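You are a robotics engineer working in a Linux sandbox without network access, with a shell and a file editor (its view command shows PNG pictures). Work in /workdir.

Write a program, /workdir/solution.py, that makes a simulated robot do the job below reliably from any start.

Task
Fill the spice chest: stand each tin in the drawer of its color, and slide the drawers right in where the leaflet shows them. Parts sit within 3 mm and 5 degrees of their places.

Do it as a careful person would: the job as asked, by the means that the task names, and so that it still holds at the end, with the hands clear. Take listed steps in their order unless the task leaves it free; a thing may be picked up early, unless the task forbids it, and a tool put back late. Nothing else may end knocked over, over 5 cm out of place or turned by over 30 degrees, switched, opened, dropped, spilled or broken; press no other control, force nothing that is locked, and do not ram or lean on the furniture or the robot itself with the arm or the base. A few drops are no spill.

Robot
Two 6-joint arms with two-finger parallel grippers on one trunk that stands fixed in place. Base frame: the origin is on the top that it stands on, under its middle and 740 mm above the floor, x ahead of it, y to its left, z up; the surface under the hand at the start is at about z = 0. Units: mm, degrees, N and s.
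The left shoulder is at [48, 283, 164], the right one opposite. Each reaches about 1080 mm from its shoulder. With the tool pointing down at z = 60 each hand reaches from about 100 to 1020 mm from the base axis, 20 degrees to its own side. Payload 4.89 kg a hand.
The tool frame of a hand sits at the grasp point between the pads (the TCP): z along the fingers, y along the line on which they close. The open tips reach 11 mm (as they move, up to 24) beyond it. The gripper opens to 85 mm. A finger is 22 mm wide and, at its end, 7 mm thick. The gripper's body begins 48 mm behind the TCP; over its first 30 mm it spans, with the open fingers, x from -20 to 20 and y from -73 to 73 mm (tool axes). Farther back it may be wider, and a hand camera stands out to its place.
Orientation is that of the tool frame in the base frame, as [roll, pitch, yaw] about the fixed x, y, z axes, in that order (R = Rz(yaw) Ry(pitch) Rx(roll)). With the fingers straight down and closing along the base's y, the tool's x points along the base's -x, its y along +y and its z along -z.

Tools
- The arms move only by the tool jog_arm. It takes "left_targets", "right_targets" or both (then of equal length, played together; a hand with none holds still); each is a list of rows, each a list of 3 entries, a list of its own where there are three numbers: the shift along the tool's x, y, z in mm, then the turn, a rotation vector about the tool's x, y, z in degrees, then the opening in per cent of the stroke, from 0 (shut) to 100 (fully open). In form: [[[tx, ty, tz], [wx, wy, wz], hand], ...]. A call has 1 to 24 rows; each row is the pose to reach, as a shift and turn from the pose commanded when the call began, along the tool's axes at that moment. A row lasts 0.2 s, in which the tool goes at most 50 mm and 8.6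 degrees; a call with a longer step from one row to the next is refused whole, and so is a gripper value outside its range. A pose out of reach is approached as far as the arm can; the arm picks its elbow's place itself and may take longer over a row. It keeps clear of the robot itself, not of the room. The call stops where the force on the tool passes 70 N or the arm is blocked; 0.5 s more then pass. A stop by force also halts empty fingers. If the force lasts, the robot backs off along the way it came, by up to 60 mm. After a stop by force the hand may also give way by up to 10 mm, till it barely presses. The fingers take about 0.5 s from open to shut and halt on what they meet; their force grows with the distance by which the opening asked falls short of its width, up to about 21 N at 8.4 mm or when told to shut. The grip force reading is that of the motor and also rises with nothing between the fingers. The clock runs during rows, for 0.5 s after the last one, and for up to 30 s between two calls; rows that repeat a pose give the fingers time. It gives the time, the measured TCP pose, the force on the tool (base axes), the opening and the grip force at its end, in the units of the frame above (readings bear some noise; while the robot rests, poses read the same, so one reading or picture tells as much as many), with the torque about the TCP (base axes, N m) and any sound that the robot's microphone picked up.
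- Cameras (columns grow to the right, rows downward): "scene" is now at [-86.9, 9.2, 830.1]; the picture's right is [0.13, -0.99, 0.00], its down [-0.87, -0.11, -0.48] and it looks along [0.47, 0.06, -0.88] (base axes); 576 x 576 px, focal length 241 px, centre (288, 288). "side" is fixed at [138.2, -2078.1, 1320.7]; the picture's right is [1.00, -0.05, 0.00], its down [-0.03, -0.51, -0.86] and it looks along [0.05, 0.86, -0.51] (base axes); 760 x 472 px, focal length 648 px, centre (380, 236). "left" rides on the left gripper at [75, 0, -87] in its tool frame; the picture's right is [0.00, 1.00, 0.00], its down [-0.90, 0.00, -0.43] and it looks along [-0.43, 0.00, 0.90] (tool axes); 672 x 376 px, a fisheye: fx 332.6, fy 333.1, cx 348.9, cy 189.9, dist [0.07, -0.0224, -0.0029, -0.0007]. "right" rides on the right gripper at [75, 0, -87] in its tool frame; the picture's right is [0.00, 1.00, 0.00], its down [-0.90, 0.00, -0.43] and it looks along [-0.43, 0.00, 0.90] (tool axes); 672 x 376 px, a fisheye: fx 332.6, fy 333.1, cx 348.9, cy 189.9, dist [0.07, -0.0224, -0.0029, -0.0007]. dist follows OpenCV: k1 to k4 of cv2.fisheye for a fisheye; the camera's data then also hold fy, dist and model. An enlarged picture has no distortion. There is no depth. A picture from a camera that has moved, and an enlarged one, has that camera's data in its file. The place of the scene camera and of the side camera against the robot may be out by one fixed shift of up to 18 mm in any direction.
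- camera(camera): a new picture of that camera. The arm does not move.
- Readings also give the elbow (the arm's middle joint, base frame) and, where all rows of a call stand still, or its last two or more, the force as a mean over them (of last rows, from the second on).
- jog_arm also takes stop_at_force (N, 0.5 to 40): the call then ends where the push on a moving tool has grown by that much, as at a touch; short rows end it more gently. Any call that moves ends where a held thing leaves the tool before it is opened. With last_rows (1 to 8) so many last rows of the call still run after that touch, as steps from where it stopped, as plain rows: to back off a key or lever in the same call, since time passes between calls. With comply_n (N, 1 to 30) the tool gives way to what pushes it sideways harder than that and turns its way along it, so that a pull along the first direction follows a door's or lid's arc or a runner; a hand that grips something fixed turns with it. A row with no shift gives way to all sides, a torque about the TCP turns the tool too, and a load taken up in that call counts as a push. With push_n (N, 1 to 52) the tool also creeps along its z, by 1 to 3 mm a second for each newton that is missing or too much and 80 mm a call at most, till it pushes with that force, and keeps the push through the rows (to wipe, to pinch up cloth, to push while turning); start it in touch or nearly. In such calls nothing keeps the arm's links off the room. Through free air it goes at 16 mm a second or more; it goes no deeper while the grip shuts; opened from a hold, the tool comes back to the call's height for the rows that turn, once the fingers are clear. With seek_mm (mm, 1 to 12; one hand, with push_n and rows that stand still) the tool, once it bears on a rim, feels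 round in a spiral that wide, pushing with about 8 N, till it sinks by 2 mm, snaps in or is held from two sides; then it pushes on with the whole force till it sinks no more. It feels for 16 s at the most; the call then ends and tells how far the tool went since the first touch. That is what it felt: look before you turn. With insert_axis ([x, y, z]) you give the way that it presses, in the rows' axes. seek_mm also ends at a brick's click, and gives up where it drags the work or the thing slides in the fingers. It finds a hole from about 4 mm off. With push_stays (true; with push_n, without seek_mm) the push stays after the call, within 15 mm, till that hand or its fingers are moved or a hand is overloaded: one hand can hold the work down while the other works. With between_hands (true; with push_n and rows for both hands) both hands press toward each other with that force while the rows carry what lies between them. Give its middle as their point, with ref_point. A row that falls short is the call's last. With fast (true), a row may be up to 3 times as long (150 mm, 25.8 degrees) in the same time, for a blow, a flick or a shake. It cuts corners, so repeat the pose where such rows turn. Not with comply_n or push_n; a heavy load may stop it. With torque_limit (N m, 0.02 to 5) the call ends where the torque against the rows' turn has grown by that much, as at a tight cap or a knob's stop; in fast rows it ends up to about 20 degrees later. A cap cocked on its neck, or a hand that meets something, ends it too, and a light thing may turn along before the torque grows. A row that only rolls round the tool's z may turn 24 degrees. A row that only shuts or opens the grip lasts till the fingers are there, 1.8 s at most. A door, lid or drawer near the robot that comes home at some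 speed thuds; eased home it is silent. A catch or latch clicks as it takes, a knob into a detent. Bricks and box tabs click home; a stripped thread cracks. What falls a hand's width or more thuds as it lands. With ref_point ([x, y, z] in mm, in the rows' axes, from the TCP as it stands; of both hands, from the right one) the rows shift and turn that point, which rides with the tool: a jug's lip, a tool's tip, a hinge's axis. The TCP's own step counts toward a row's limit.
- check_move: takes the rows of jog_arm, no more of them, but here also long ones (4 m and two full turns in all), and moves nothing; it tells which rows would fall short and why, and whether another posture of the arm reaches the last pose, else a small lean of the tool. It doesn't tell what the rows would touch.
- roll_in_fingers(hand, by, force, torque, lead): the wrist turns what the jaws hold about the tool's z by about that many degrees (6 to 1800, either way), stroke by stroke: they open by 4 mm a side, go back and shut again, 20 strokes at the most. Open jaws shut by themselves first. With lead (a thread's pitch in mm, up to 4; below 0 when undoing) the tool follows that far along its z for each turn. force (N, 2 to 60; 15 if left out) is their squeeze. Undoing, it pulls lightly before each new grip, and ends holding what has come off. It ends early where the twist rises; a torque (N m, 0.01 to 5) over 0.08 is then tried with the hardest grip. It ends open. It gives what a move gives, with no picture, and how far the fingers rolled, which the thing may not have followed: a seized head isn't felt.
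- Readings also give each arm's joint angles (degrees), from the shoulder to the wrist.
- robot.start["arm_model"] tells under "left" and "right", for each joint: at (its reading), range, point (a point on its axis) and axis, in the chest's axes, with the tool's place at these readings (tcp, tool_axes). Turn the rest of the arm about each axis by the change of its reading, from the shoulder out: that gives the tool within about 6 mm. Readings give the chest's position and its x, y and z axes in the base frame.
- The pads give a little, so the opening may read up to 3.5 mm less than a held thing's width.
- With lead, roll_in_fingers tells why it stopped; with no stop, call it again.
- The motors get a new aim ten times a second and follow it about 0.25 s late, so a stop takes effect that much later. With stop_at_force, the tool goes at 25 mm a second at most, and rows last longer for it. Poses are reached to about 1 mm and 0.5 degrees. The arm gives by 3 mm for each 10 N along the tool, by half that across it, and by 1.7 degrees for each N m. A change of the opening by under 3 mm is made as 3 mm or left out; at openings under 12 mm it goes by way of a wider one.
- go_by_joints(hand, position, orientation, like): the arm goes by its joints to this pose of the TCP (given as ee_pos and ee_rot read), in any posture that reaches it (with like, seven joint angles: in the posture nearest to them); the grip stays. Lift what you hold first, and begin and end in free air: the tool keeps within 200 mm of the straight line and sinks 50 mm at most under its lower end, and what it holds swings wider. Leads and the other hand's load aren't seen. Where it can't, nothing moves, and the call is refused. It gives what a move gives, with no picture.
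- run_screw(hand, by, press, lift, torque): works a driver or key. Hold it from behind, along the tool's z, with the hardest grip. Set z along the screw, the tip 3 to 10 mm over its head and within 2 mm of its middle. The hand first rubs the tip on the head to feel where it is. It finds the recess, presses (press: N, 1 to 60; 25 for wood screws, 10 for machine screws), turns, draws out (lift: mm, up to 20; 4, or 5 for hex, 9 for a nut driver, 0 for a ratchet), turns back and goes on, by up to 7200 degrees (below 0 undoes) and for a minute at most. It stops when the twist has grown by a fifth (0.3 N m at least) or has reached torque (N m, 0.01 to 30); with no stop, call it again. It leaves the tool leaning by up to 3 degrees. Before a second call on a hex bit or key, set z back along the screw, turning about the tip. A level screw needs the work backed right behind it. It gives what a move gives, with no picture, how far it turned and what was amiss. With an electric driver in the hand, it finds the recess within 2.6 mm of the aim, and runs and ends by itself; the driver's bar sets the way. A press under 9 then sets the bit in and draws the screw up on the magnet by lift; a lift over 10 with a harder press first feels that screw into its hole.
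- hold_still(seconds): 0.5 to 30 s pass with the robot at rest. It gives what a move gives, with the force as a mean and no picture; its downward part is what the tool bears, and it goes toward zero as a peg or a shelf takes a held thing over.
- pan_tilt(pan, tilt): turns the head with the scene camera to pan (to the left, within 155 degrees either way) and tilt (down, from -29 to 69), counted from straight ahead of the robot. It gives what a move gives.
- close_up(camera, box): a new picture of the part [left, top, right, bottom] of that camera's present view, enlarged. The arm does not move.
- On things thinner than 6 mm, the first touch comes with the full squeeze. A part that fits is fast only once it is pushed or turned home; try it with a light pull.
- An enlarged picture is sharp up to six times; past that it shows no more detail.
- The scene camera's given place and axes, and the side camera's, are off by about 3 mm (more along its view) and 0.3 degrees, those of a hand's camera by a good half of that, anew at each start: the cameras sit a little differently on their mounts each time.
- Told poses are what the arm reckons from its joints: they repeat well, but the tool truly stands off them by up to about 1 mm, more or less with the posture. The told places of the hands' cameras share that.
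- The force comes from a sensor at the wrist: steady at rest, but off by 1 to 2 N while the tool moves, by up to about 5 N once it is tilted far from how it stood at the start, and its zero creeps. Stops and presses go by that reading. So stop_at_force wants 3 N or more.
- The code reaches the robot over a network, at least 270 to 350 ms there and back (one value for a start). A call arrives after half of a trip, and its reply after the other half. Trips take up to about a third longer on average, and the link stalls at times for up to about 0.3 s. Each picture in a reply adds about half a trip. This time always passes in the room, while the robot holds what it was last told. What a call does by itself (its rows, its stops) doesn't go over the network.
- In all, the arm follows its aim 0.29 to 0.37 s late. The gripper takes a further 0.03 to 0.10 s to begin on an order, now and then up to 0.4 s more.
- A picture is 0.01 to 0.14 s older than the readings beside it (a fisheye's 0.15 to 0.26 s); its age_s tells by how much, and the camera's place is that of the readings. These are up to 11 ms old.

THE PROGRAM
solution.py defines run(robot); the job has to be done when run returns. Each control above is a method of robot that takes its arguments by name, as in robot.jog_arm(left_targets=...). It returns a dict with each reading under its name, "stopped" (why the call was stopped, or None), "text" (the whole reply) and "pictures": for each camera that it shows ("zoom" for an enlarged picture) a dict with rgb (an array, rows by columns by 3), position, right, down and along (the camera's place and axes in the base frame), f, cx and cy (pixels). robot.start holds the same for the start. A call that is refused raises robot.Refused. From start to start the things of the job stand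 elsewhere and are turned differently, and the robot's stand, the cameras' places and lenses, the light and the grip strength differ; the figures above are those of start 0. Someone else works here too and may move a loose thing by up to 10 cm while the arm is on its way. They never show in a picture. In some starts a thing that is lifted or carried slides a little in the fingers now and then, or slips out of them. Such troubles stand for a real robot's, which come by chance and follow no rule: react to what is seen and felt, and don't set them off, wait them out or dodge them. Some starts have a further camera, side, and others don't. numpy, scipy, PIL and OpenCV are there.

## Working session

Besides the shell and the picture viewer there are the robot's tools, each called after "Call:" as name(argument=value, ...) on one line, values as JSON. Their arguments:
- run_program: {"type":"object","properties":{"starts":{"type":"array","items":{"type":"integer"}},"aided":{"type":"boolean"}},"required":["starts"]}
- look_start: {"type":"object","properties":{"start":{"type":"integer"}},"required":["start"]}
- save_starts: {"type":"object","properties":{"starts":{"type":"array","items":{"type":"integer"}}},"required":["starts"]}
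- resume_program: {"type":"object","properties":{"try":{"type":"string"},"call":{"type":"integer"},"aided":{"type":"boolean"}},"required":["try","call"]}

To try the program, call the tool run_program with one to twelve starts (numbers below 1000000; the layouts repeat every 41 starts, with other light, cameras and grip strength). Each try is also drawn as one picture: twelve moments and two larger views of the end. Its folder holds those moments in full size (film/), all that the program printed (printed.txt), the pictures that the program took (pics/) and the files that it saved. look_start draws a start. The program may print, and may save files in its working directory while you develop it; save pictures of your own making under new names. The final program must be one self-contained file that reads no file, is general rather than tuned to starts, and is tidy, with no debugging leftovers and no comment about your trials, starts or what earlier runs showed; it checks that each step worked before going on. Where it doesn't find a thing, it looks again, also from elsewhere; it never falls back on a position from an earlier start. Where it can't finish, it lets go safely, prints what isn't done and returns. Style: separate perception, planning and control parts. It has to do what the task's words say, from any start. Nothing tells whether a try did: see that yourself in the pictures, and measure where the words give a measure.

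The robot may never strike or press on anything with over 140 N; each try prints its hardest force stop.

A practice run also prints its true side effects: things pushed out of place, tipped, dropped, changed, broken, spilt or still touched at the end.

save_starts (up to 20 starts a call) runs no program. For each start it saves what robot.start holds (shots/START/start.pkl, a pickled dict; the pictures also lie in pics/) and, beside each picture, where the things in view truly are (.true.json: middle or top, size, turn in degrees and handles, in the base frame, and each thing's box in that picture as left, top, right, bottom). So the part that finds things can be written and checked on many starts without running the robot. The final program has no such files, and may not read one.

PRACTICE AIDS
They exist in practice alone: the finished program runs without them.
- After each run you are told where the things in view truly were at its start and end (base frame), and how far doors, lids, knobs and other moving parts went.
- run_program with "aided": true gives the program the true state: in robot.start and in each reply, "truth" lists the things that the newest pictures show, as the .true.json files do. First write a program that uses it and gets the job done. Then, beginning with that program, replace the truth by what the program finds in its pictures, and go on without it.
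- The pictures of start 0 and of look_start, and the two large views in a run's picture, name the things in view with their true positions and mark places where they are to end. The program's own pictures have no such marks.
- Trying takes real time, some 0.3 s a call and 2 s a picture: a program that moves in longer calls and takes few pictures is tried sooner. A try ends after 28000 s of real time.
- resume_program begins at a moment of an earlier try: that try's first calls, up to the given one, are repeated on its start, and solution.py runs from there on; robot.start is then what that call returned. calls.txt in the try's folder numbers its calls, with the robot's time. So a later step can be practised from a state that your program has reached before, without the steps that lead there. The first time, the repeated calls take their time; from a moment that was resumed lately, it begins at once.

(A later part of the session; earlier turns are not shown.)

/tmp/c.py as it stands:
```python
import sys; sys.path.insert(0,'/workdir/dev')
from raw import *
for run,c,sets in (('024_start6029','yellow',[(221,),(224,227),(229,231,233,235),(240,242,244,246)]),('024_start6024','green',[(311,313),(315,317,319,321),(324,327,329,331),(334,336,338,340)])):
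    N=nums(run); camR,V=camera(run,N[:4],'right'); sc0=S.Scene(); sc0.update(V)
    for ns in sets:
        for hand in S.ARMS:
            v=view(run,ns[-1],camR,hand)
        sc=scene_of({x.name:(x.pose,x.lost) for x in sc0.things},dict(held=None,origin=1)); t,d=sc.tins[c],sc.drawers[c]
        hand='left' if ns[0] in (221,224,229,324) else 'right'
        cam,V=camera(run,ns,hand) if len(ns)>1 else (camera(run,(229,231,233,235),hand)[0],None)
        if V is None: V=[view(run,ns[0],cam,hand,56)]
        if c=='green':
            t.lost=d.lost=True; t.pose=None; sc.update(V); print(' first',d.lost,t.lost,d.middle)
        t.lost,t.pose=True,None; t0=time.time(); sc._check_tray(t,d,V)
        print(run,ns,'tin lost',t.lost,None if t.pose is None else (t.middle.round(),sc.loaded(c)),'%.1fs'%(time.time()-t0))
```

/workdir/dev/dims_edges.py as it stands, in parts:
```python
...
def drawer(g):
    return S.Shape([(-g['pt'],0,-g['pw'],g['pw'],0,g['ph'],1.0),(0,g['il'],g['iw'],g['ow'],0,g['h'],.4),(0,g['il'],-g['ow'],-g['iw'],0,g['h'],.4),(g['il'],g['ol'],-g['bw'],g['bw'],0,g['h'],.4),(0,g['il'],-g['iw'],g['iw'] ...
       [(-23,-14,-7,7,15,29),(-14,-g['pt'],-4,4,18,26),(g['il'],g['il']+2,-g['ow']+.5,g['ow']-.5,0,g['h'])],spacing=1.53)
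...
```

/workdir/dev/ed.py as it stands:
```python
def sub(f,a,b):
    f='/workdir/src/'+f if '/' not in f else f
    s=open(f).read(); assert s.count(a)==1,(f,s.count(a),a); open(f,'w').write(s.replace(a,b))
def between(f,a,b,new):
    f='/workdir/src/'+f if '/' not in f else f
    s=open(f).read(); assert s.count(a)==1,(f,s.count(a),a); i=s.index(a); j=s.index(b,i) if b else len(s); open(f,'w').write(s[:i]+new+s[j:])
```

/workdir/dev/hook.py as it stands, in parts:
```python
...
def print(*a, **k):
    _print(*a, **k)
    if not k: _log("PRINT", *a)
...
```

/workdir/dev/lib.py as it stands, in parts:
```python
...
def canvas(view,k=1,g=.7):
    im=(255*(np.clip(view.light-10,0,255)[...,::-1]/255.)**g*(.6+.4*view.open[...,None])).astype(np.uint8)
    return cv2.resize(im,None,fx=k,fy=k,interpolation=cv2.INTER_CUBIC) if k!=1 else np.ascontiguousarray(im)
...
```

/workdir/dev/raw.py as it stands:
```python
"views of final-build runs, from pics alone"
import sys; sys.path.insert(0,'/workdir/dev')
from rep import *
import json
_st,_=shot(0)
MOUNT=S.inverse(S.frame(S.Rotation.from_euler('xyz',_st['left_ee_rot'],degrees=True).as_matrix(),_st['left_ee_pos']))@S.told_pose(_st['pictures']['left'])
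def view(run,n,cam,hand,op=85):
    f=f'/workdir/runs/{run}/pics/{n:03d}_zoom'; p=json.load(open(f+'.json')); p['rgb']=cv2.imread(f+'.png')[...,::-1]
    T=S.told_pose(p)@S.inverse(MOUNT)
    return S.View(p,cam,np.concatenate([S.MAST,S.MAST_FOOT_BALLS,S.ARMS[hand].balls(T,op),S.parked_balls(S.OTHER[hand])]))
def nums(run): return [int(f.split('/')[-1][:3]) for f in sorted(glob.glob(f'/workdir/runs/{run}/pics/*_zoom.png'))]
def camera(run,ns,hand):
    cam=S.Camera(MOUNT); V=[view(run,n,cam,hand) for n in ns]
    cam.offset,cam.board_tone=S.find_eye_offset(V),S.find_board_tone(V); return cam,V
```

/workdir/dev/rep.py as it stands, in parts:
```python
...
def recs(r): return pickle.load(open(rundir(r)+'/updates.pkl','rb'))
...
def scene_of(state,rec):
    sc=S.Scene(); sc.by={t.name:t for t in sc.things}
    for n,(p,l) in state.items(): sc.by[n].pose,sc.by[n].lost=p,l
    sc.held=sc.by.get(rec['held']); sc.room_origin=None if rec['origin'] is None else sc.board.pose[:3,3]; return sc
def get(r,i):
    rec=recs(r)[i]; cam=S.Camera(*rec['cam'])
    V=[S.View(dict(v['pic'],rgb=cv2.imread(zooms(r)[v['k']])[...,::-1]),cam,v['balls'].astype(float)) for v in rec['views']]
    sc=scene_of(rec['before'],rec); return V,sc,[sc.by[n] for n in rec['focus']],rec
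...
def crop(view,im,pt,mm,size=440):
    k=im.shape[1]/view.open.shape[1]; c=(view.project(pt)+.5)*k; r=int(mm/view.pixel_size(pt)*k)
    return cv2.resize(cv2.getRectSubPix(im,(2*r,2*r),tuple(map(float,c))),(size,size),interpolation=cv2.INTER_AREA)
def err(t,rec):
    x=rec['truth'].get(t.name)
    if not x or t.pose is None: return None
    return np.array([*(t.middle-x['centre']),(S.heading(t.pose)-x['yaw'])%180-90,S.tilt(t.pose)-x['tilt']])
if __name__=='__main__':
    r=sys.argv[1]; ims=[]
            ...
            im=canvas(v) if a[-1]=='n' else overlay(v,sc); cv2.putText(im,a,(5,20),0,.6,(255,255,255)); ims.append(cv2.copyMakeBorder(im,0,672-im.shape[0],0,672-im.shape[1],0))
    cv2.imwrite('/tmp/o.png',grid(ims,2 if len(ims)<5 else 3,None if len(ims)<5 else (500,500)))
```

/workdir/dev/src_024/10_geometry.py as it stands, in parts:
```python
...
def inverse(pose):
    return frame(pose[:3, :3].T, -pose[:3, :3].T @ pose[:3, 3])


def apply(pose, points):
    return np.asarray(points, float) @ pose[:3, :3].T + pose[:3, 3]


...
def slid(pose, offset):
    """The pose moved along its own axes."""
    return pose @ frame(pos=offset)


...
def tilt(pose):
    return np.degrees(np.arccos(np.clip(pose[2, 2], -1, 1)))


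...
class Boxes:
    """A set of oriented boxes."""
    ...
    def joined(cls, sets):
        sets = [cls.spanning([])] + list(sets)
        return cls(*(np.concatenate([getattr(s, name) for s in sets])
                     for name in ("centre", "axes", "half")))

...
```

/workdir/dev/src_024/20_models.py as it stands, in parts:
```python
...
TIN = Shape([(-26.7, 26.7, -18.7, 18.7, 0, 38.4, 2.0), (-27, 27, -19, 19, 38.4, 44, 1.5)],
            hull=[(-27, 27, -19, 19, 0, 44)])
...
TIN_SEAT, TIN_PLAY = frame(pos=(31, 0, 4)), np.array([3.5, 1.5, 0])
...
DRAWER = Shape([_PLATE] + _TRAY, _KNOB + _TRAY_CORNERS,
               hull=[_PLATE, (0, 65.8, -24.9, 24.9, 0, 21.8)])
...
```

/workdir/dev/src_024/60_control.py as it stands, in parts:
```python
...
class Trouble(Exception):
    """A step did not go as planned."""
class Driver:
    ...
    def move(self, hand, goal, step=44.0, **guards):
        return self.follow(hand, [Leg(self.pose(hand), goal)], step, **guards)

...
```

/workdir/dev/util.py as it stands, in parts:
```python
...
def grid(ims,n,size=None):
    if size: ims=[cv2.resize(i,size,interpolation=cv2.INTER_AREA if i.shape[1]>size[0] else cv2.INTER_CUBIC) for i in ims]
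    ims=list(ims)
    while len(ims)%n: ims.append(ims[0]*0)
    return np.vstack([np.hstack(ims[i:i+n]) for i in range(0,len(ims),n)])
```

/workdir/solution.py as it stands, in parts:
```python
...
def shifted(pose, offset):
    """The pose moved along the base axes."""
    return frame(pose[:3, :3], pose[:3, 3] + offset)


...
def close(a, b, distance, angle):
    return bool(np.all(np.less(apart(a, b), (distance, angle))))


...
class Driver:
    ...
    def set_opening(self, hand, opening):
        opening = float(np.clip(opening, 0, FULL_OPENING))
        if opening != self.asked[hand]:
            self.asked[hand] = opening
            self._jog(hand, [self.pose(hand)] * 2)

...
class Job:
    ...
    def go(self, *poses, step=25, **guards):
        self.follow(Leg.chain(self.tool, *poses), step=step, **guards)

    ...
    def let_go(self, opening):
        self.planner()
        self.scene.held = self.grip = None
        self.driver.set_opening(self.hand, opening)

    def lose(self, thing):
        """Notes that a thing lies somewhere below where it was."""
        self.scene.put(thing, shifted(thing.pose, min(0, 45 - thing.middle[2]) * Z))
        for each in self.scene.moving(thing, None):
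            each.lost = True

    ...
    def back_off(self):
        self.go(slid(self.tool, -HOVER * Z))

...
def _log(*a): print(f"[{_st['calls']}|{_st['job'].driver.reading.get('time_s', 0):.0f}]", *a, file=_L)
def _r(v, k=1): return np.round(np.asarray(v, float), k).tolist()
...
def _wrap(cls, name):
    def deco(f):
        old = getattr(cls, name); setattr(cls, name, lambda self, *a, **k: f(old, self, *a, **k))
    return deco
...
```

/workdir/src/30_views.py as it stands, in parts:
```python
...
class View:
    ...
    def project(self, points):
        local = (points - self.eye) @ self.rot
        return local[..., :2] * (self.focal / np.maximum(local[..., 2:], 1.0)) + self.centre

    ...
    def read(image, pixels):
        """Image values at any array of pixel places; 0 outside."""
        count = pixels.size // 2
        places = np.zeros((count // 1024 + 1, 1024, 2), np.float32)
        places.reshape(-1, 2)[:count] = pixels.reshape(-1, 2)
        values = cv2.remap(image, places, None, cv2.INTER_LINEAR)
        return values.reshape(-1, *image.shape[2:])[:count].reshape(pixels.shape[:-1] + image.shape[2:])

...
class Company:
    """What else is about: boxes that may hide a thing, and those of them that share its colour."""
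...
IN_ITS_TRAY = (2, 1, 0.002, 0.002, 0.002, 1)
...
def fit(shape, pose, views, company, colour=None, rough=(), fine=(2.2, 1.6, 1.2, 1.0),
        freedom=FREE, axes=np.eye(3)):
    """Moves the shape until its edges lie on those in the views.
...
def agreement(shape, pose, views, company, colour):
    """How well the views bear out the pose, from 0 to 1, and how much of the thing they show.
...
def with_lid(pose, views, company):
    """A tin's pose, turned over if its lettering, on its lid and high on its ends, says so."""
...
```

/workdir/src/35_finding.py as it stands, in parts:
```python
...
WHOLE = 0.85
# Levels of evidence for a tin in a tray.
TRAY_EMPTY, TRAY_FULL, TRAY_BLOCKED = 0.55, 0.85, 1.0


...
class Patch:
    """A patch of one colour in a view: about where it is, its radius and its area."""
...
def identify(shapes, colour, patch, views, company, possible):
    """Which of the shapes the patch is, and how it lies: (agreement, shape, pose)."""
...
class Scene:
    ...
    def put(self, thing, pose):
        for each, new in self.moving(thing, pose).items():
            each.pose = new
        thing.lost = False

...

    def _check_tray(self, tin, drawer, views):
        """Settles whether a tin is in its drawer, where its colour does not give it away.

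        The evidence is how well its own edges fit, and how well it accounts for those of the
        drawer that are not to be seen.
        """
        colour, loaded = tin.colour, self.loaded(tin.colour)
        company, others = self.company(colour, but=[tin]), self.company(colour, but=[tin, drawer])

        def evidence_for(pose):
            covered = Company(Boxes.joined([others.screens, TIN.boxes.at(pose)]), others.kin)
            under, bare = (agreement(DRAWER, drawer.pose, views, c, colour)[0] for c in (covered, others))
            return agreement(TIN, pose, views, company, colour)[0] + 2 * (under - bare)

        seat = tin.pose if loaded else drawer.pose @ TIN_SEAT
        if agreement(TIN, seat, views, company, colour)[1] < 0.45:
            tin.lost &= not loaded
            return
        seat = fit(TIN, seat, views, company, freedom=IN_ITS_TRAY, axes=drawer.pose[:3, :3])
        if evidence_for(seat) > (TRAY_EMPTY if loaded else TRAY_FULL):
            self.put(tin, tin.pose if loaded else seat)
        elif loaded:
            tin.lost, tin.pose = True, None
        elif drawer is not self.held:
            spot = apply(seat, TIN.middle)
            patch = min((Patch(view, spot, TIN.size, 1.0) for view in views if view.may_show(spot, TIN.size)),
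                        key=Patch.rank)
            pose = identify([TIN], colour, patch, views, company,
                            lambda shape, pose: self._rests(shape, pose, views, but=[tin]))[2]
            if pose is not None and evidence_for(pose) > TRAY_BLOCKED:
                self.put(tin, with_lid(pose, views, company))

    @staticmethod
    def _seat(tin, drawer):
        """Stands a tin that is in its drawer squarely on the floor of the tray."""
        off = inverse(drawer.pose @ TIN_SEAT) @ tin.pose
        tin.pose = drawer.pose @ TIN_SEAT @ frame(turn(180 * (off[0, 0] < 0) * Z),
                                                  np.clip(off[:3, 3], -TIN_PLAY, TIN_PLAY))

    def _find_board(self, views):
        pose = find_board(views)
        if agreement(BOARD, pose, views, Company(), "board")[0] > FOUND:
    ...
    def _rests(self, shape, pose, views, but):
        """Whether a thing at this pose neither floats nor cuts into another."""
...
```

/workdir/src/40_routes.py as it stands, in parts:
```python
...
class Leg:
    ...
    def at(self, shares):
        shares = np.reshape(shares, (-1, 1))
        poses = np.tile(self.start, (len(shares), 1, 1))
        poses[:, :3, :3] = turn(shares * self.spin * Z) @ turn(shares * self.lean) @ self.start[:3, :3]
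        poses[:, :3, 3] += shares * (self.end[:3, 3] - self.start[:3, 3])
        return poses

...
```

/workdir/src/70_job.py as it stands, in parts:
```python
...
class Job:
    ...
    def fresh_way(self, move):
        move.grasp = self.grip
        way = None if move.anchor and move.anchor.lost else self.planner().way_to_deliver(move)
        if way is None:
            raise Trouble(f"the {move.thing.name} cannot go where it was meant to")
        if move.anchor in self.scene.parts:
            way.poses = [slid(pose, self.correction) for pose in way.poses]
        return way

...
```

```bash
cd /workdir && python - <<'E'
import sys; sys.path.insert(0,'dev')
from ed import *
sub('35_finding.py','''# Levels of evidence for a tin in a tray.
TRAY_EMPTY, TRAY_FULL, TRAY_BLOCKED = 0.55, 0.85, 1.0
''','''# Levels of evidence for a tin in a tray.
MAYBE_IN, LIKELY_IN, SURELY_IN = 0.58, 0.8, 1.0
''')
between('35_finding.py','''    def _check_tray(self''','''    @staticmethod
    def _seat''','''    def _check_tray(self, tin, drawer, views):
        """Settles whether a tin stands in its drawer or lies on it, where its colour does not give it away.

        The evidence is how well its own edges fit, and how well it accounts for those of the
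        drawer that are not to be seen.
        """
        colour, seat, loaded = tin.colour, drawer.pose @ TIN_SEAT, self.loaded(tin.colour)
        company, others = self.company(colour, but=[tin]), self.company(colour, but=[tin, drawer])
        if agreement(TIN, seat, views, company, colour)[1] < 0.45:
            tin.lost &= not loaded
            return
        bare = agreement(DRAWER, drawer.pose, views, others, colour)[0]

        def weighed(pose):
            cover = Company(Boxes.joined([others.screens, TIN.boxes.at(pose)]), others.kin)
            gain = agreement(DRAWER, drawer.pose, views, cover, colour)[0] - bare
            return agreement(TIN, pose, views, company, colour)[0] + 2 * gain, pose

        level, pose = max((weighed(fit(TIN, slid(seat, x * X), views, company, freedom=IN_ITS_TRAY,
                                       axes=seat[:3, :3])) for x in (-3, 0, 3)), key=lambda entry: entry[0])
        if loaded:
            tin.pose, tin.lost = (tin.pose, False) if level > MAYBE_IN else (None, True)
        elif level > (LIKELY_IN if len(views) > 1 else SURELY_IN):
            self.put(tin, pose)
        elif len(views) > 1:
            patch = min((Patch(view, apply(seat, TIN.middle), TIN.size, 1.0) for view in views), key=Patch.rank)
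            pose = identify([TIN], colour, patch, views, company,
                            lambda shape, pose: self._rests(shape, pose, views, but=[tin]))[2]
            if pose is not None and weighed(pose)[0] > LIKELY_IN:
                self.put(tin, with_lid(pose, views, company))

''')
sub('70_job.py','''        move.grasp = self.grip
        way = None''','''        move.grasp = self.grip
        if move.anchor is self.scene.chest and not self.scene.loaded(move.thing.colour):
            raise Trouble(f"the tin is not in the {move.thing.name}")
        way = None''')
E
cat > /tmp/f.py <<'E'
"missing tin + empty drawer: how often is a tin imagined?"
import sys; sys.path.insert(0,'/workdir/dev')
from raw import *
n=0
for r in sys.argv[1:]:
    for dd in sorted(glob.glob(f'/workdir/runs/{r}*')):
      for i,rec in enumerate(recs(dd)):
        if len(rec['views'])>1:
            V,_,f,rec=get(dd,i)
            for c in S.LEAFLET:
                sc=scene_of(rec['after'],dict(rec,origin=1)); t,d=sc.tins[c],sc.drawers[c]
                if not d.lost and not t.lost and t is not sc.held and not sc.loaded(c):
                    real=t.middle; t.lost,t.pose=True,None; sc._check_tray(t,d,V); n+=1
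                    if not t.lost: print(dd[14:],i,c,'found at',(S.inverse(d.pose)@t.pose)[:3,3].round(),S.tilt(t.pose).round(),'from real',np.linalg.norm(t.middle-real).round(),flush=True)
print(n)
E
(timeout 570 python /tmp/f.py 020 022 023 > /tmp/f1.txt & (python /tmp/c.py;  timeout 500 python dev/simn.py 1 $(seq 0 40) | awk '{print $3}' | sort | uniq -c); wait); cat /tmp/f1.txt
```

```text
024_start6029 (221,) tin lost True None 0.1s
024_start6029 (224, 227) tin lost False (array([256., 245.,  40.]), True) 0.1s
024_start6029 (229, 231, 233, 235) tin lost False (array([257., 246.,  40.]), True) 0.2s
024_start6029 (240, 242, 244, 246) tin lost False (array([255., 245.,  40.]), True) 0.2s
 first False False [118.18 153.24  28.49]
024_start6024 (311, 313) tin lost False (array([123., 154.,  26.]), True) 0.1s
 first False False [118.09 153.    28.5 ]
024_start6024 (315, 317, 319, 321) tin lost False (array([125., 154.,  26.]), True) 0.1s
 first False False [118.41 154.    28.54]
024_start6024 (324, 327, 329, 331) tin lost False (array([124., 155.,  26.]), True) 0.2s
 first False False [118.41 153.2   28.48]
024_start6024 (334, 336, 338, 340) tin lost False (array([124., 154.,  26.]), True) 0.1s
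     41 OK
020_start32 0 blue found at [ 35. -20.   7.] 95.0 from real 559.0
020_start36 71 cream found at [23.  3. -4.] 24.0 from real 246.0
020_start39 0 blue found at [35. 15. -0.] 68.0 from real 552.0
023_start6000 2 yellow found at [ 37. -21.  26.] 82.0 from real 519.0
023_start6006 0 red found at [ 26. -12.  34.] 83.0 from real 507.0
023_start6006 0 green found at [ 36. -19.   5.] 94.0 from real 409.0
023_start6014 0 blue found at [ 39. -11.   5.] 30.0 from real 532.0
023_start6016 0 yellow found at [ 34. -19.   5.] 82.0 from real 446.0
169
```

```bash
cd /workdir && python - <<'E'
import sys; sys.path.insert(0,'dev')
from ed import *
sub('35_finding.py','weighed(pose)[0] > LIKELY_IN:','weighed(pose)[0] > SURELY_IN:')
E
timeout 570 python /tmp/f.py 020 022 023; cat build.sh
cat > dev/hook_drop.py <<'E'

# ---- practice: let each tin go above its drawer once ----
_dropped = set(); _rng = np.random.default_rng()
@_wrap(Job, "touch_down")
def _(old, self, pose):
    t = self.scene.held
    if t.shape is TIN and t not in _dropped and close(pose, self.scene.drawers[t.colour].pose @ TIN_SEAT @ self.grip.tool, 30, 400):
        _dropped.add(t); d = self.scene.drawers[t.colour].pose
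        off = d[:3, :3] @ np.array([_rng.uniform(0, 12), _rng.uniform(-9, 9), _rng.uniform(3, 25)])
        self.go(shifted(self.tool, off[2] * Z), shifted(self.tool, off)); _log("DROP", _r(off))
        self.driver.set_opening(self.hand, self.grip.width + 18); self.lose(t); self.let_go(self.grip.width + 18); self.lose(t)
        self.back_off()
        raise Trouble("practice drop")
    return old(self, pose)
@_wrap(Job, "go")
def _(old, self, *poses, **k):
    if k.get("step") == 10 and not self.scene.held: return
    return old(self, *poses, **k)
E
./build.sh && cat dev/hook_drop.py >> solution.py
```

```text
169
#!/bin/bash
cd /workdir; cat src/*.py > solution.py
[ "$1" = final ] || cat dev/hook.py >> solution.py
python3 -c "import ast;ast.parse(open('solution.py').read())" && wc -l solution.py
2398 solution.py
```

Call:
run_program(starts=[6029,6030,6024,6021], aided=true)

```text
start 6029: the program ran to its end; ended at 3136 s after 1248 calls; force stops 0; side effects: none; picture: runs/025_start6029/film.png
truly, at the start (base frame, mm): red spice drawer middle [165.0, -74.0, 38.0], turned 126.0 degrees; cinnamon tin middle [354.0, 428.0, 36.0], turned -60.0 degrees; yellow spice drawer middle [261.0, 253.0, 43.0], turned 158.0 degrees; ginger tin middle [401.0, -183.0, 36.0], turned 180.0 degrees; blue spice drawer middle [163.0, -201.0, 36.0], turned -88.0 degrees; cloves tin middle [411.0, 340.0, 36.0], turned -123.0 degrees; green spice drawer middle [172.0, 44.0, 39.0], turned -59.0 degrees; nutmeg tin middle [207.0, 391.0, 36.0], turned -166.0 degrees; cream spice drawer middle [232.0, 149.0, 43.0], turned -105.0 degrees; allspice tin middle [389.0, -80.0, 36.0], turned -90.0 degrees; spice chest leaflet middle [644.0, -162.0, 133.0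], turned -88.0 degrees; spice chest middle [409.0, 100.0, 107.0], turned -90.0 degrees; birch pastry board middle [349.0, 100.0, 7.0], turned -90.0 degrees
truly, at the end (base frame, mm): red spice drawer middle [391.0, 162.0, 71.0], turned -90.0 degrees; cinnamon tin middle [399.0, 162.0, 68.0], turned -91.0 degrees; yellow spice drawer middle [391.0, 100.0, 71.0], turned -90.0 degrees; ginger tin middle [400.0, 101.0, 68.0], turned -91.0 degrees; blue spice drawer middle [391.0, 36.0, 71.0], turned -90.0 degrees; cloves tin middle [399.0, 37.0, 68.0], turned -89.0 degrees; green spice drawer middle [131.0, 157.0, 29.0], turned -92.0 degrees; nutmeg tin middle [143.0, 157.0, 31.0], turned -92.0 degrees; cream spice drawer middle [311.0, 448.0, 43.0], turned -91.0 degrees; allspice tin middle [323.0, 444.0, 46.0], turned -91.0 degrees; spice chest middle [409.0, 100.0, 107.0], turned -90.0 degrees; birch pastry board middle [349.0, 100.0, 7.0], turned -90.0 degrees
blue drawer.
Green tin: practice drop.
Green drawer: the fingers did not close on the green drawer as they should.
Green drawer: the green drawer cannot go where it was meant to.
No way was found to go on with the green drawer.
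Green tin: the fingers did not close on the green tin as they should.
Green tin: the fingers did not close on the green tin as they should.
Green tin: the fingers did not close on the green tin as they should.
No way was found to go on with the green drawer.
Green tin: the fingers did not close on the green tin as they should.
Green tin: the fingers did not close on the green tin as they should.
Green tin: the fingers did not close on the green tin as they should.
Green tin: the arm was stopped on its way: the arm fell short.
Cream tin: practice drop.
Cream drawer: the fingers did not close on the cream drawer as they should.
Cream drawer: the fingers did not close on the cream drawer as they should.
Cream drawer: the cream drawer cannot go where it was meant to.
No way was found to go on with the cream drawer.
Cream drawer: the fingers did not close on the cream drawer as they should.
Cream drawer: the fingers did not close on the cream drawer as they should.
Cream drawer: the fingers did not close on the cream drawer as they should.
Cream drawer: the fingers did not close on the cream drawer as they should.
Green drawer: the green drawer slipped out of the fingers.
Green tin: the fingers did not close on the green tin as they should.
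Green tin: the fingers did not close on the green tin as they should.
Green tin: the fingers did not close on the green tin as they should.
Green drawer: the green drawer slipped out of the fingers.
Green drawer: the fingers did not close on the green drawer as they should.
Green tin: the fingers did not close on the green tin as they should.
Green tin: the fingers did not close on the green tin as they should.
Green tin: the fingers did not close on the green tin as they should.
Green tin: the fingers did not close on the green tin as they should.
Green tin: the fingers did not close on the green tin as they should.
Cream drawer: the fingers did not close on the cream drawer as they should.
Cream drawer: the fingers did not close on the cream drawer as they should.
Cream drawer: the fingers did not close on the cream drawer as they should.
Cream drawer: the fingers did not close on the cream drawer as they should.
Cream tin: the arm was stopped on its way: the arm fell short.
Not done: green, cream.

start 6030: the program ran to its end; ended at 1040 s after 465 calls; force stops 0; side effects: none; picture: runs/025_start6030/film.png
truly, at the start (base frame, mm): red spice drawer middle [150.0, -224.0, 35.0], turned 32.0 degrees; cinnamon tin middle [333.0, 288.0, 36.0], turned 159.0 degrees; yellow spice drawer middle [246.0, 190.0, 43.0], turned 142.0 degrees; ginger tin middle [387.0, -242.0, 36.0], turned 73.0 degrees; blue spice drawer middle [218.0, -397.0, 39.0], turned -5.0 degrees; cloves tin middle [375.0, 196.0, 36.0], turned 14.0 degrees; green spice drawer middle [147.0, -94.0, 29.0], turned 164.0 degrees; nutmeg tin middle [161.0, 232.0, 22.0], turned -1.0 degrees; cream spice drawer middle [170.0, 67.0, 37.0], turned 5.0 degrees; allspice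 tin middle [349.0, -167.0, 36.0], turned -144.0 degrees; spice chest leaflet middle [636.0, -337.0, 133.0], turned -87.0 degrees; spice chest middle [409.0, 0.0, 107.0], turned -90.0 degrees; birch pastry board middle [349.0, 0.0, 7.0], turned -90.0 degrees
truly, at the end (base frame, mm): red spice drawer middle [126.0, -244.0, 29.0], turned -96.0 degrees; cinnamon tin middle [134.0, -246.0, 31.0], turned 84.0 degrees; yellow spice drawer middle [391.0, 0.0, 71.0], turned -90.0 degrees; ginger tin middle [399.0, 0.0, 68.0], turned -90.0 degrees; blue spice drawer middle [391.0, -64.0, 71.0], turned -90.0 degrees; cloves tin middle [401.0, -63.0, 68.0], turned -90.0 degrees; green spice drawer middle [431.0, 31.0, 134.0], turned -90.0 degrees; nutmeg tin middle [440.0, 31.0, 131.0], turned 90.0 degrees; cream spice drawer middle [431.0, -32.0, 134.0], turned -90.0 degrees; allspice tin middle [440.0, -33.0, 131.0], turned 92.0 degrees; spice chest middle [409.0, 0.0, 107.0], turned -90.0 degrees; birch pastry board middle [349.0, 0.0, 7.0], turned -90.0 degrees
truly, parts that move: red gift box left inner wall turns from 90 (shut) to 0 (open) degrees: 0 at the start, 0 to 0 on the way, 0 at the end; red gift box left wall top turns from 90 (shut) to 0 (open) degrees: 0 at the start, 0 to 0 on the way, 0 at the end; red gift box left back ear turns from 90 (shut) to 0 (open) degrees: 0 at the start, 0 to 0 on the way, 0 at the end; red gift box left lid wing turns from 90 (shut) to 0 (open) degrees: 0 at the start, 0 to 0 on the way, 0 at the end
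Red tin: practice drop.
The red tin was not found.
Yellow tin: practice drop.
Blue tin: practice drop.
Green tin: practice drop.
Green tin: the green tin cannot go where it was meant to.
Cream tin: practice drop.
Red tin: the red tin slipped out of the fingers.
The red tin was not found.
Not done: red.

start 6024: the program ran to its end; ended at 2205 s after 939 calls; force stops 0; side effects: none; picture: runs/025_start6024/film.png
truly, at the start (base frame, mm): red spice drawer middle [171.0, -24.0, 38.0], turned 6.0 degrees; cinnamon tin middle [365.0, 444.0, 36.0], turned -58.0 degrees; yellow spice drawer middle [223.0, 342.0, 43.0], turned -93.0 degrees; ginger tin middle [283.0, -117.0, 36.0], turned 72.0 degrees; blue spice drawer middle [173.0, -164.0, 39.0], turned -137.0 degrees; cloves tin middle [379.0, 330.0, 36.0], turned -90.0 degrees; green spice drawer middle [235.0, 108.0, 43.0], turned 46.0 degrees; nutmeg tin middle [226.0, 457.0, 36.0], turned 128.0 degrees; cream spice drawer middle [245.0, 240.0, 43.0], turned -90.0 degrees; allspice tin middle [401.0, -84.0, 36.0], turned 3.0 degrees; spice chest leaflet middle [648.0, -150.0, 133.0], turned -90.0 degrees; spice chest middle [409.0, 150.0, 107.0], turned -90.0 degrees; birch pastry board middle [349.0, 150.0, 7.0], turned -90.0 degrees
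truly, at the end (base frame, mm): red spice drawer middle [390.0, 213.0, 71.0], turned -90.0 degrees; cinnamon tin middle [401.0, 211.0, 68.0], turned -90.0 degrees; yellow spice drawer middle [146.0, 302.0, 27.0], turned -139.0 degrees; ginger tin middle [157.0, 274.0, 25.0], turned 151.0 degrees; blue spice drawer middle [391.0, 86.0, 71.0], turned -90.0 degrees; cloves tin middle [400.0, 84.0, 68.0], turned -90.0 degrees; green spice drawer middle [430.0, 181.0, 134.0], turned -90.0 degrees; nutmeg tin middle [440.0, 182.0, 131.0], turned 90.0 degrees; cream spice drawer middle [131.0, 150.0, 29.0], turned -90.0 degrees; allspice tin middle [142.0, 150.0, 31.0], turned 90.0 degrees; spice chest middle [409.0, 150.0, 107.0], turned -90.0 degrees; birch pastry board middle [349.0, 150.0, 7.0], turned -90.0 degrees
truly, parts that move: red gift box left inner wall turns from 90 (shut) to 0 (open) degrees: 0 at the start, 0 to 0 on the way, 0 at the end
Red tin: practice drop.
Red drawer: the red drawer slipped out of the fingers.
Yellow tin: the yellow tin slipped out of the fingers.
Yellow tin: practice drop.
No way was found to go on with the yellow drawer.
No way was found to go on with the yellow drawer.
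No way was found to go on with the yellow drawer.
Blue drawer: the blue drawer slipped out of the fingers.
Blue tin: practice drop.
Blue tin: the blue tin cannot go where it was meant to.
Green tin: practice drop.
Green tin: the fingers did not close on the green tin as they should.
Green tin: the fingers did not close on the green tin as they should.
Cream tin: the cream tin slipped out of the fingers.
Cream tin: practice drop.
Yellow drawer: the yellow drawer cannot go where it was meant to.
The yellow tin was not found.
Green tin: the fingers did not close on the green tin as they should.
Green tin: the arm was stopped on its way: the arm fell short.
Cream tin: the fingers did not close on the cream tin as they should.
Cream tin: the fingers did not close on the cream tin as they should.
Cream tin: the fingers met something on their way down to the cream tin.
Cream tin: the fingers did not close on the cream tin as they should.
Cream tin: the fingers did not close on the cream tin as they should.
Cream tin: the fingers did not close on the cream tin as they should.
Cream tin: the fingers did not close on the cream tin as they should.
Not done: yellow, cream.

start 6021: the program ran to its end; ended at 2300 s after 966 calls; force stops 0; side effects: none; picture: runs/025_start6021/film.png
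truly, at the start (base frame, mm): red spice drawer middle [277.0, -199.0, 43.0], turned -146.0 degrees; cinnamon tin middle [329.0, 325.0, 36.0], turned -6.0 degrees; yellow spice drawer middle [266.0, 197.0, 43.0], turned 73.0 degrees; ginger tin middle [369.0, -210.0, 36.0], turned -90.0 degrees; blue spice drawer middle [198.0, -295.0, 43.0], turned -90.0 degrees; cloves tin middle [413.0, 209.0, 36.0], turned -25.0 degrees; green spice drawer middle [255.0, -30.0, 43.0], turned 171.0 degrees; nutmeg tin middle [150.0, 324.0, 19.0], turned -18.0 degrees; cream spice drawer middle [152.0, 141.0, 34.0], turned 10.0 degrees; allspice tin middle [389.0, -130.0, 36.0], turned -90.0 degrees; spice chest leaflet middle [638.0, -234.0, 133.0], turned -87.0 degrees; spice chest middle [409.0, 50.0, 107.0], turned -90.0 degrees; birch pastry board middle [349.0, 50.0, 7.0], turned -90.0 degrees
truly, at the end (base frame, mm): red spice drawer middle [391.0, 113.0, 71.0], turned -90.0 degrees; cinnamon tin middle [401.0, 113.0, 68.0], turned 90.0 degrees; yellow spice drawer middle [130.0, 149.0, 29.0], turned -90.0 degrees; ginger tin middle [150.0, 48.0, 22.0], turned -1.0 degrees; blue spice drawer middle [452.0, -150.0, 43.0], turned -90.0 degrees; cloves tin middle [463.0, -150.0, 45.0], turned -90.0 degrees; green spice drawer middle [431.0, 81.0, 134.0], turned -90.0 degrees; nutmeg tin middle [440.0, 82.0, 131.0], turned -90.0 degrees; cream spice drawer middle [431.0, 18.0, 134.0], turned -90.0 degrees; allspice tin middle [440.0, 17.0, 131.0], turned -90.0 degrees; spice chest middle [409.0, 50.0, 107.0], turned -90.0 degrees; birch pastry board middle [349.0, 50.0, 7.0], turned -90.0 degrees
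truly, parts that move: red gift box left inner wall turns from 90 (shut) to 0 (open) degrees: 0 at the start, 0 to 0 on the way, 0 at the end
 drawer met something on its way down.
Yellow drawer: the yellow drawer met something on its way down.
Yellow drawer: the yellow drawer met something on its way down.
Yellow drawer: the yellow drawer met something on its way down.
Yellow drawer: the yellow drawer met something on its way down.
Yellow drawer: the yellow drawer met something on its way down.
Yellow drawer: the yellow drawer met something on its way down.
Yellow drawer: the yellow drawer met something on its way down.
Yellow drawer: the yellow drawer met something on its way down.
Yellow drawer: the yellow drawer met something on its way down.
Yellow drawer: the yellow drawer met something on its way down.
Yellow drawer: the yellow drawer met something on its way down.
Yellow drawer: the yellow drawer met something on its way down.
Yellow drawer: the yellow drawer met something on its way down.
Blue tin: practice drop.
No way was found to go on with the blue drawer.
No way was found to go on with the blue drawer.
No way was found to go on with the blue drawer.
Green tin: practice drop.
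Cream tin: practice drop.
Yellow tin: the yellow tin did not come down as far as it should.
Yellow tin: the yellow tin did not come down as far as it should.
Yellow tin: the yellow tin did not come down as far as it should.
Yellow tin: the yellow tin did not come down as far as it should.
Yellow tin: the yellow tin did not come down as far as it should.
Yellow tin: the yellow tin did not come down as far as it should.
Yellow tin: the yellow tin did not come down as far as it should.
Yellow tin: the yellow tin did not come down as far as it should.
Yellow tin: the yellow tin did not come down as far as it should.
Yellow tin: the yellow tin did not come down as far as it should.
Yellow tin: the yellow tin did not come down as far as it should.
Yellow tin: the yellow tin did not come down as far as it should.
Yellow tin: the yellow tin did not come down as far as it should.
Yellow tin: the yellow tin did not come down as far as it should.
Yellow tin: the yellow tin did not come down as far as it should.
Yellow tin: the yellow tin did not come down as far as it should.
Yellow tin: the yellow tin did not come down as far as it should.
Yellow tin: the yellow tin cannot go where it was meant to.
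Yellow tin: the yellow tin met something on its way down.
No way was found to go on with the blue drawer.
No way was found to go on with the blue drawer.
No way was found to go on with the blue drawer.
Not done: yellow, blue.
```

```bash
cd /workdir; for r in 6029 6030 6024 6021; do echo == $r; grep -n "DROP" runs/025_start$r/log.txt | cut -c1-60 | tr '\n' ' '; echo; done; f=runs/025_start6029/log.txt; n=$(grep -n DROP $f | sed -n 4p | cut -d: -f1); sed -n "$n,+150p" $f | grep -v " jog " | cut -c1-150 | head -70
```

```text
== 6029
63:[44|105] DROP [0.7, 0.7, 17.8] 183:[127|275] DROP [0.5, -3.3, 8.2] 302:[214|470] DROP [11.6, -3.3, 20.2] 535:[391|883] DROP [8.0, -0.7, 21.1] 753:[555|1361] DROP [3.7, 8.9, 4.8] 
== 6030
66:[47|113] DROP [4.6, 7.5, 23.7] 127:[103|257] DROP [-12.5, -5.5, 12.9] 268:[193|460] DROP [1.9, -1.2, 18.4] 390:[281|639] DROP [5.3, -6.1, 15.7] 518:[371|836] DROP [4.0, 1.9, 17.1] 
== 6024
61:[42|97] DROP [0.8, 1.8, 3.9] 258:[186|402] DROP [2.7, 9.0, 24.9] 354:[273|586] DROP [7.5, -2.8, 16.3] 484:[365|778] DROP [0.7, -5.5, 20.9] 632:[461|1020] DROP [6.8, 8.7, 12.4] 
== 6021
61:[42|104] DROP [4.8, -2.3, 13.1] 194:[135|295] DROP [2.5, -8.1, 6.5] 449:[313|707] DROP [5.7, -5.2, 6.6] 747:[571|1398] DROP [2.8, 2.4, 8.8] 866:[657|1576] DROP [2.1, 4.7, 6.5] 
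[391|883] DROP [8.0, -0.7, 21.1]
[393|887] PRINT Green tin: practice drop.
[398|895] LOOK #83 2.1s held=None
[398|895]       green drawer  q0.62 [123.0, 231.0, 34.0] d [-6.2, -8.1, 5.4] 180.0 err [-2.3, -5.0, 4.9] yaw 0.6 tilt 168.0/0
[398|895]       green tin  q-1.00 [122.0, 222.0, 38.0] d [-14.2, -5.9, -6.6] 168.1 err [-1.7, -3.8, 7.4] yaw 0.6 tilt 168.0/55
[398|895] MOVE green drawer right -> [230.0, 73.0, 42.0] w72.6 c40 lean 45
[401|907] LOOK #84 2.4s held=None
[401|907]       green drawer  q0.61 [127.0, 236.0, 28.0] d [4.4, 5.3, -5.4] 12.0 err [2.2, 0.4, -0.5] yaw 1.4 tilt 180.0/0
[401|907]       green tin  q0.65 [119.0, 227.0, 31.0] d [-3.1, 5.2, -7.4] 12.0 err [-4.8, 1.4, -0.0] yaw 1.1 tilt 180.0/55
[401|907] MOVE green drawer right -> [230.0, 93.0, 42.0] w72.6 c40 lean 45
[403|922] LOOK #85 0.5s held=None
[403|922]       green drawer  q0.59 [125.0, 237.0, 28.0] d [-1.8, 0.3, 0.0] 0.4 err [0.3, 0.7, -0.5] yaw 1.0 tilt 180.0/0
[403|922]       green tin LOST q1.00   
[408|935] PRINT Green drawer: the fingers did not close on the green drawer as they should.
[417|951] LOOK #86 5.0s held=None
[417|951]       green drawer  q0.42 [112.0, 197.0, 37.0] d [-12.9, -40.0, 8.8] 15.3 err [-2.5, -6.3, 8.2] yaw 1.3 tilt 164.7/0
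[417|951]       green tin  q-1.00 [113.0, 188.0, 42.0]  err [0.5, -1.9, 11.1] yaw 1.3 tilt 164.7/50
[417|951] MOVE green drawer right -> [230.0, 130.0, 42.0] w72.6 c40 lean 45
[421|970] LOOK #87 0.4s held=None
[421|970]       green drawer  q0.55 [114.0, 204.0, 28.0] d [2.0, 7.1, -8.8] 15.3 err [-0.6, 0.8, -0.5] yaw 0.1 tilt 180.0/0
[421|970]       green tin  q1.00 [114.0, 194.0, 31.0] d [1.6, 6.1, -11.1] 15.3 err [2.1, 4.2, -0.0] yaw 0.1 tilt 180.0/50
[421|970] MOVE green drawer right -> [230.0, 130.0, 42.0] w72.6 c40 lean 45
[424|976] LOOK #88 2.0s held=None
[424|976]       green drawer  q0.55 [114.0, 204.0, 28.0] d [-0.6, -0.2, -0.0] 0.1 err [-1.2, 0.6, -0.5] yaw 0.1 tilt 180.0/0
[424|976]       green tin  q0.64 [105.0, 198.0, 31.0] d [-8.8, 3.7, -0.0] 1.8 err [-6.7, 7.9, -0.0] yaw 2.0 tilt 180.0/50
[424|976] MOVE green drawer left -> [230.0, 73.0, 42.0] w72.6 c40 lean 45
[427|1001] LOOK #89 0.6s held=None
[427|1001]       green drawer  q0.58 [126.0, 191.0, 38.0] d [12.6, -12.7, 9.6] 169.4 err [11.4, -12.0, 9.1] yaw -80.4 tilt 10.9/0
[427|1001]       green tin  q1.00 [117.0, 189.0, 34.0] d [12.1, -8.4, 3.2] 169.3 err [5.4, -0.5, 3.2] yaw -80.4 tilt 10.9/50
[427|1001] MOVE green drawer right -> chest w49.8 c0 lean 0
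[430|1012] LOOK #90 0.3s held=None
[430|1012]       chest  q0.78 [409.0, 100.0, 107.0] d [-0.5, -0.3, -0.0] 0.4 err [0.2, 0.3, -0.0] yaw 0.2 tilt 0.0/0
[434|1022] LOOK #91 2.9s held=None
[434|1022]       green drawer  q0.38 [114.0, 204.0, 28.0] d [-12.0, 12.9, -9.7] 81.7 err [-0.6, 0.9, -0.6] yaw 0.3 tilt 0.4/0
[434|1022]       green tin  q0.54 [112.0, 191.0, 31.0] d [-5.7, 1.4, -3.5] 106.0 err [-0.3, 0.9, -0.3] yaw 0.9 tilt 49.9/50
[434|1022] MOVE green drawer left -> [230.0, -120.0, 14.0] w57.0 c14 lean 15
[438|1041] LOOK #92 0.6s held=None
[438|1041]       green drawer  q0.87 [115.0, 203.0, 28.0] d [0.5, -0.7, 0.1] 0.5 err [-0.1, 0.2, -0.5] yaw 0.1 tilt 0.0/0
[438|1041]       green tin  q0.84 [112.0, 190.0, 29.0] d [0.4, -1.2, -1.2] 3.8 err [0.1, -0.4, -1.5] yaw -0.3 tilt 48.4/50
[444|1056] LOOK #93 0.9s held=green drawer
[444|1056]       green drawer  q0.72 [270.0, -120.0, 135.0] d [16.4, 0.5, 18.4] 85.1 err [15.8, 1.2, 19.4] yaw -0.1 tilt 84.9/4
[444|1056] PRINT Green drawer: the green drawer cannot go where it was meant to.
[444|1056] PRINT No way was found to go on with the green drawer.
[456|1108] LOOK #94 8.6s held=None
[456|1108]       green drawer  q0.34 [253.0, -118.0, 42.0] d [-16.9, 2.0, -22.0] 84.9 err [-0.4, 2.0, -0.5] yaw 0.7 tilt 0.0/0
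[456|1108]       green tin  q0.19 [262.0, -118.0, 40.0] d [150.2, -307.5, 10.5] 96.3 err [-3.8, 2.2, -5.0] yaw 0.7 tilt 0.0/55
[460|1122] LOOK #95 3.1s held=None
[460|1122]       green tin  q0.55 [266.0, -117.0, 40.0] d [3.5, 1.1, 0.0] 0.0 err [-0.3, 3.2, -5.0] yaw 0.7 tilt 0.0/55
[464|1130] LOOK #96 0.4s held=None
[464|1130] MOVE green tin left -> green drawer w38.0 c1 lean 0
[467|1134] LOOK #97 0.2s held=None
[467|1134]       green tin  q0.56 [266.0, -117.0, 40.0] d [-0.0, 0.2, 0.0] 0.0 err [-0.3, 3.4, -5.0] yaw 0.7 tilt 0.0/55
[472|1148] PRINT Green tin: the fingers did not close on the green tin as they should.
[472|1148] MOVE green tin right -> green drawer w38.0 c1 lean 0
[476|1158] LOOK #98 0.2s held=None
[476|1158]       green tin  q0.57 [266.0, -117.0, 40.0] d [0.0, -0.2, -0.0] 0.0 err [-0.3, 3.2, -5.0] yaw 0.7 tilt 0.0/55
[481|1171] PRINT Green tin: the fingers did not close on the green tin as they should.
[481|1171] MOVE green tin right -> green drawer w38.0 c1 lean 0
[483|1172] LOOK #99 0.2s held=None
[483|1172]       green tin  q0.56 [266.0, -116.0, 40.0] d [-0.0, 0.5, 0.0] 0.0 err [-0.3, 1.7, -5.0] yaw -0.3 tilt 0.0/56
[488|1185] PRINT Green tin: the fingers did not close on the green tin as they should.
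[488|1185] MOVE green tin right -> green drawer w38.0 c1 lean 0
[491|1192] LOOK #100 2.2s held=None
[491|1192]       green drawer  q0.72 [248.0, -117.0, 38.0] d [-4.9, 1.3, -4.5] 178.9 err [-5.2, 2.3, -5.0] yaw 1.1 tilt 171.3/0
[491|1192]       green tin  q0.72 [272.0, -122.0, 40.0] d [6.1, -6.0, -0.0] 0.6 err [5.8, -4.3, -5.0] yaw 0.3 tilt 0.0/57
[491|1192] PRINT No way was found to go on with the green drawer.
[501|1227] LOOK #101 9.5s held=None
[501|1227]       green drawer  q0.40 [253.0, -116.0, 43.0] d [5.0, 0.6, 4.5] 178.9 err [-0.2, 3.0, -0.5] yaw 0.6 tilt 0.0/0
[501|1227]       green tin  q0.63 [262.0, -116.0, 40.0] d [-9.4, 6.5, 0.0] 0.2 err [-3.6, 2.2, -5.0] yaw 0.6 tilt 0.0/57
[505|1241] LOOK #102 0.4s held=None
```

```bash
cd /workdir && cat > dev/drops.py <<'E'
"first look after each practice drop"
import sys; sys.path.insert(0,'/workdir/dev')
from rep import *
import re
def cases(runs):
  for r in runs:
    for d in sorted(glob.glob(f'/workdir/runs/{r}*')):
        L=open(d+'/log.txt').read().splitlines()
        for k,l in enumerate(L):
            if 'practice drop' in l:
                c=l.split('PRINT ')[1].split()[0].lower(); i=next(int(re.search(r'#(\d+)',x)[1]) for x in L[k:] if 'LOOK' in x); yield d,i,c
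if __name__=='__main__':
    ims=[]
    for d,i,c in cases(sys.argv[1:]):
        V,sc,f,rec=get(d,i); x=rec['truth'].get(c+' tin'); y=rec['truth'].get(c+' drawer'); a=scene_of(rec['after'],rec); t,dr=a.tins[c],a.drawers[c]
        print(len(ims),d[-4:],i,c,'tin-dr',np.round(np.subtract(x['centre'],y['centre'])),'tilt',x['tilt'],y['tilt'],'| tin','LOST' if t.lost else err(t,rec)[[0,1,2,4]].round(),'drawer','LOST' if dr.lost else err(dr,rec)[[0,1,2,4]].round())
        v=min(V,key=lambda v:abs(v.project(np.array(y['centre']))[0]-336)); im=crop(v,canvas(v,3),np.array(y['centre'],float),65,320); cv2.putText(im,str(len(ims)),(5,20),0,.7,(0,255,255),2); ims.append(im)
    cv2.imwrite('/tmp/o.png',grid(ims,5))
E
python dev/drops.py 025
```

```text
0 6021 8 red tin-dr [ 5. -5. -3.] tilt 0 0 | tin [ 1. -3.  0.  0.] drawer [-0. -0. -0.  0.]
1 6021 29 yellow tin-dr [12.  1.  2.] tilt 55 0 | tin [-0. -1. -3.  0.] drawer [-3. -2. -0.  0.]
2 6021 66 blue tin-dr [12.  0.  2.] tilt 55 0 | tin [ 1.  0. -1. 83.] drawer [-2. -2. -1.  0.]
3 6021 118 green tin-dr [12. -2. -3.] tilt 0 0 | tin [ 1.  3. -0.  0.] drawer [ 0. -0. -1.  0.]
4 6021 136 cream tin-dr [ 2.  8. -3.] tilt 0 0 | tin [-2.  1. -0.  0.] drawer [ 0. -1. -1.  0.]
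5 6024 8 red tin-dr [10. -2. -3.] tilt 0 0 | tin [-1.  2.  0.  0.] drawer [-1. -0. -0.  0.]
6 6024 38 yellow tin-dr [14. -2.  2.] tilt 51 0 | tin [-1.  0. -1. -1.] drawer [ 0.  4. -1.  0.]
7 6024 54 blue tin-dr [12.  0.  5.] tilt 23 0 | tin [  0.  -3.  -8. -23.] drawer [-1. -0. -0.  0.]
8 6024 73 green tin-dr [11.  2.  2.] tilt 53 0 | tin [ -0.   1.   3. -20.] drawer [-1. -4. 10.  5.]
9 6024 96 cream tin-dr [8. 0. 2.] tilt 55 0 | tin [ 2.  0. -3.  1.] drawer [ 2.  1. -1.  0.]
10 6029 8 red tin-dr [ 7. -2. -3.] tilt 0 0 | tin [ 3.  2. -0.  0.] drawer [-1.  0. -1.  0.]
11 6029 26 yellow tin-dr [ -5. -11.  -3.] tilt 0 0 | tin [ 1. -1. -0.  0.] drawer [-1.  0. -1.  0.]
12 6029 44 blue tin-dr [16.  0.  6.] tilt 26 0 | tin [-11.  -1.  -9. -26.] drawer [-1.  0. -0.  0.]
13 6029 83 green tin-dr [ -1. -10.   2.] tilt 55 0 | tin [ -2.  -4.   7. 113.] drawer [ -2.  -5.   5. 168.]
14 6029 111 cream tin-dr [10.  0.  2.] tilt 53 0 | tin [-1.  0. -1. -2.] drawer [-2.  1. -0.  0.]
15 6030 9 red tin-dr [ 7. -1.  2.] tilt 54 0 | tin LOST drawer [ 1.  4. -0.  0.]
16 6030 17 yellow tin-dr [-19. -13.  15.] tilt 0 0 | tin [ 5. -3.  4. 18.] drawer [ 1.  0. -1.  0.]
17 6030 36 blue tin-dr [12.  5. -3.] tilt 0 0 | tin [-1.  0.  0.  0.] drawer [ 0.  0. -0.  0.]
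18 6030 54 green tin-dr [  0. -12.   5.] tilt 23 0 | tin [  2.  -2.  -8. -23.] drawer [ 0. -1. -1.  0.]
19 6030 73 cream tin-dr [ 3.  9. -3.] tilt 0 0 | tin [ 1. -0. -0.  0.] drawer [ 1. -0. -1.  0.]
```

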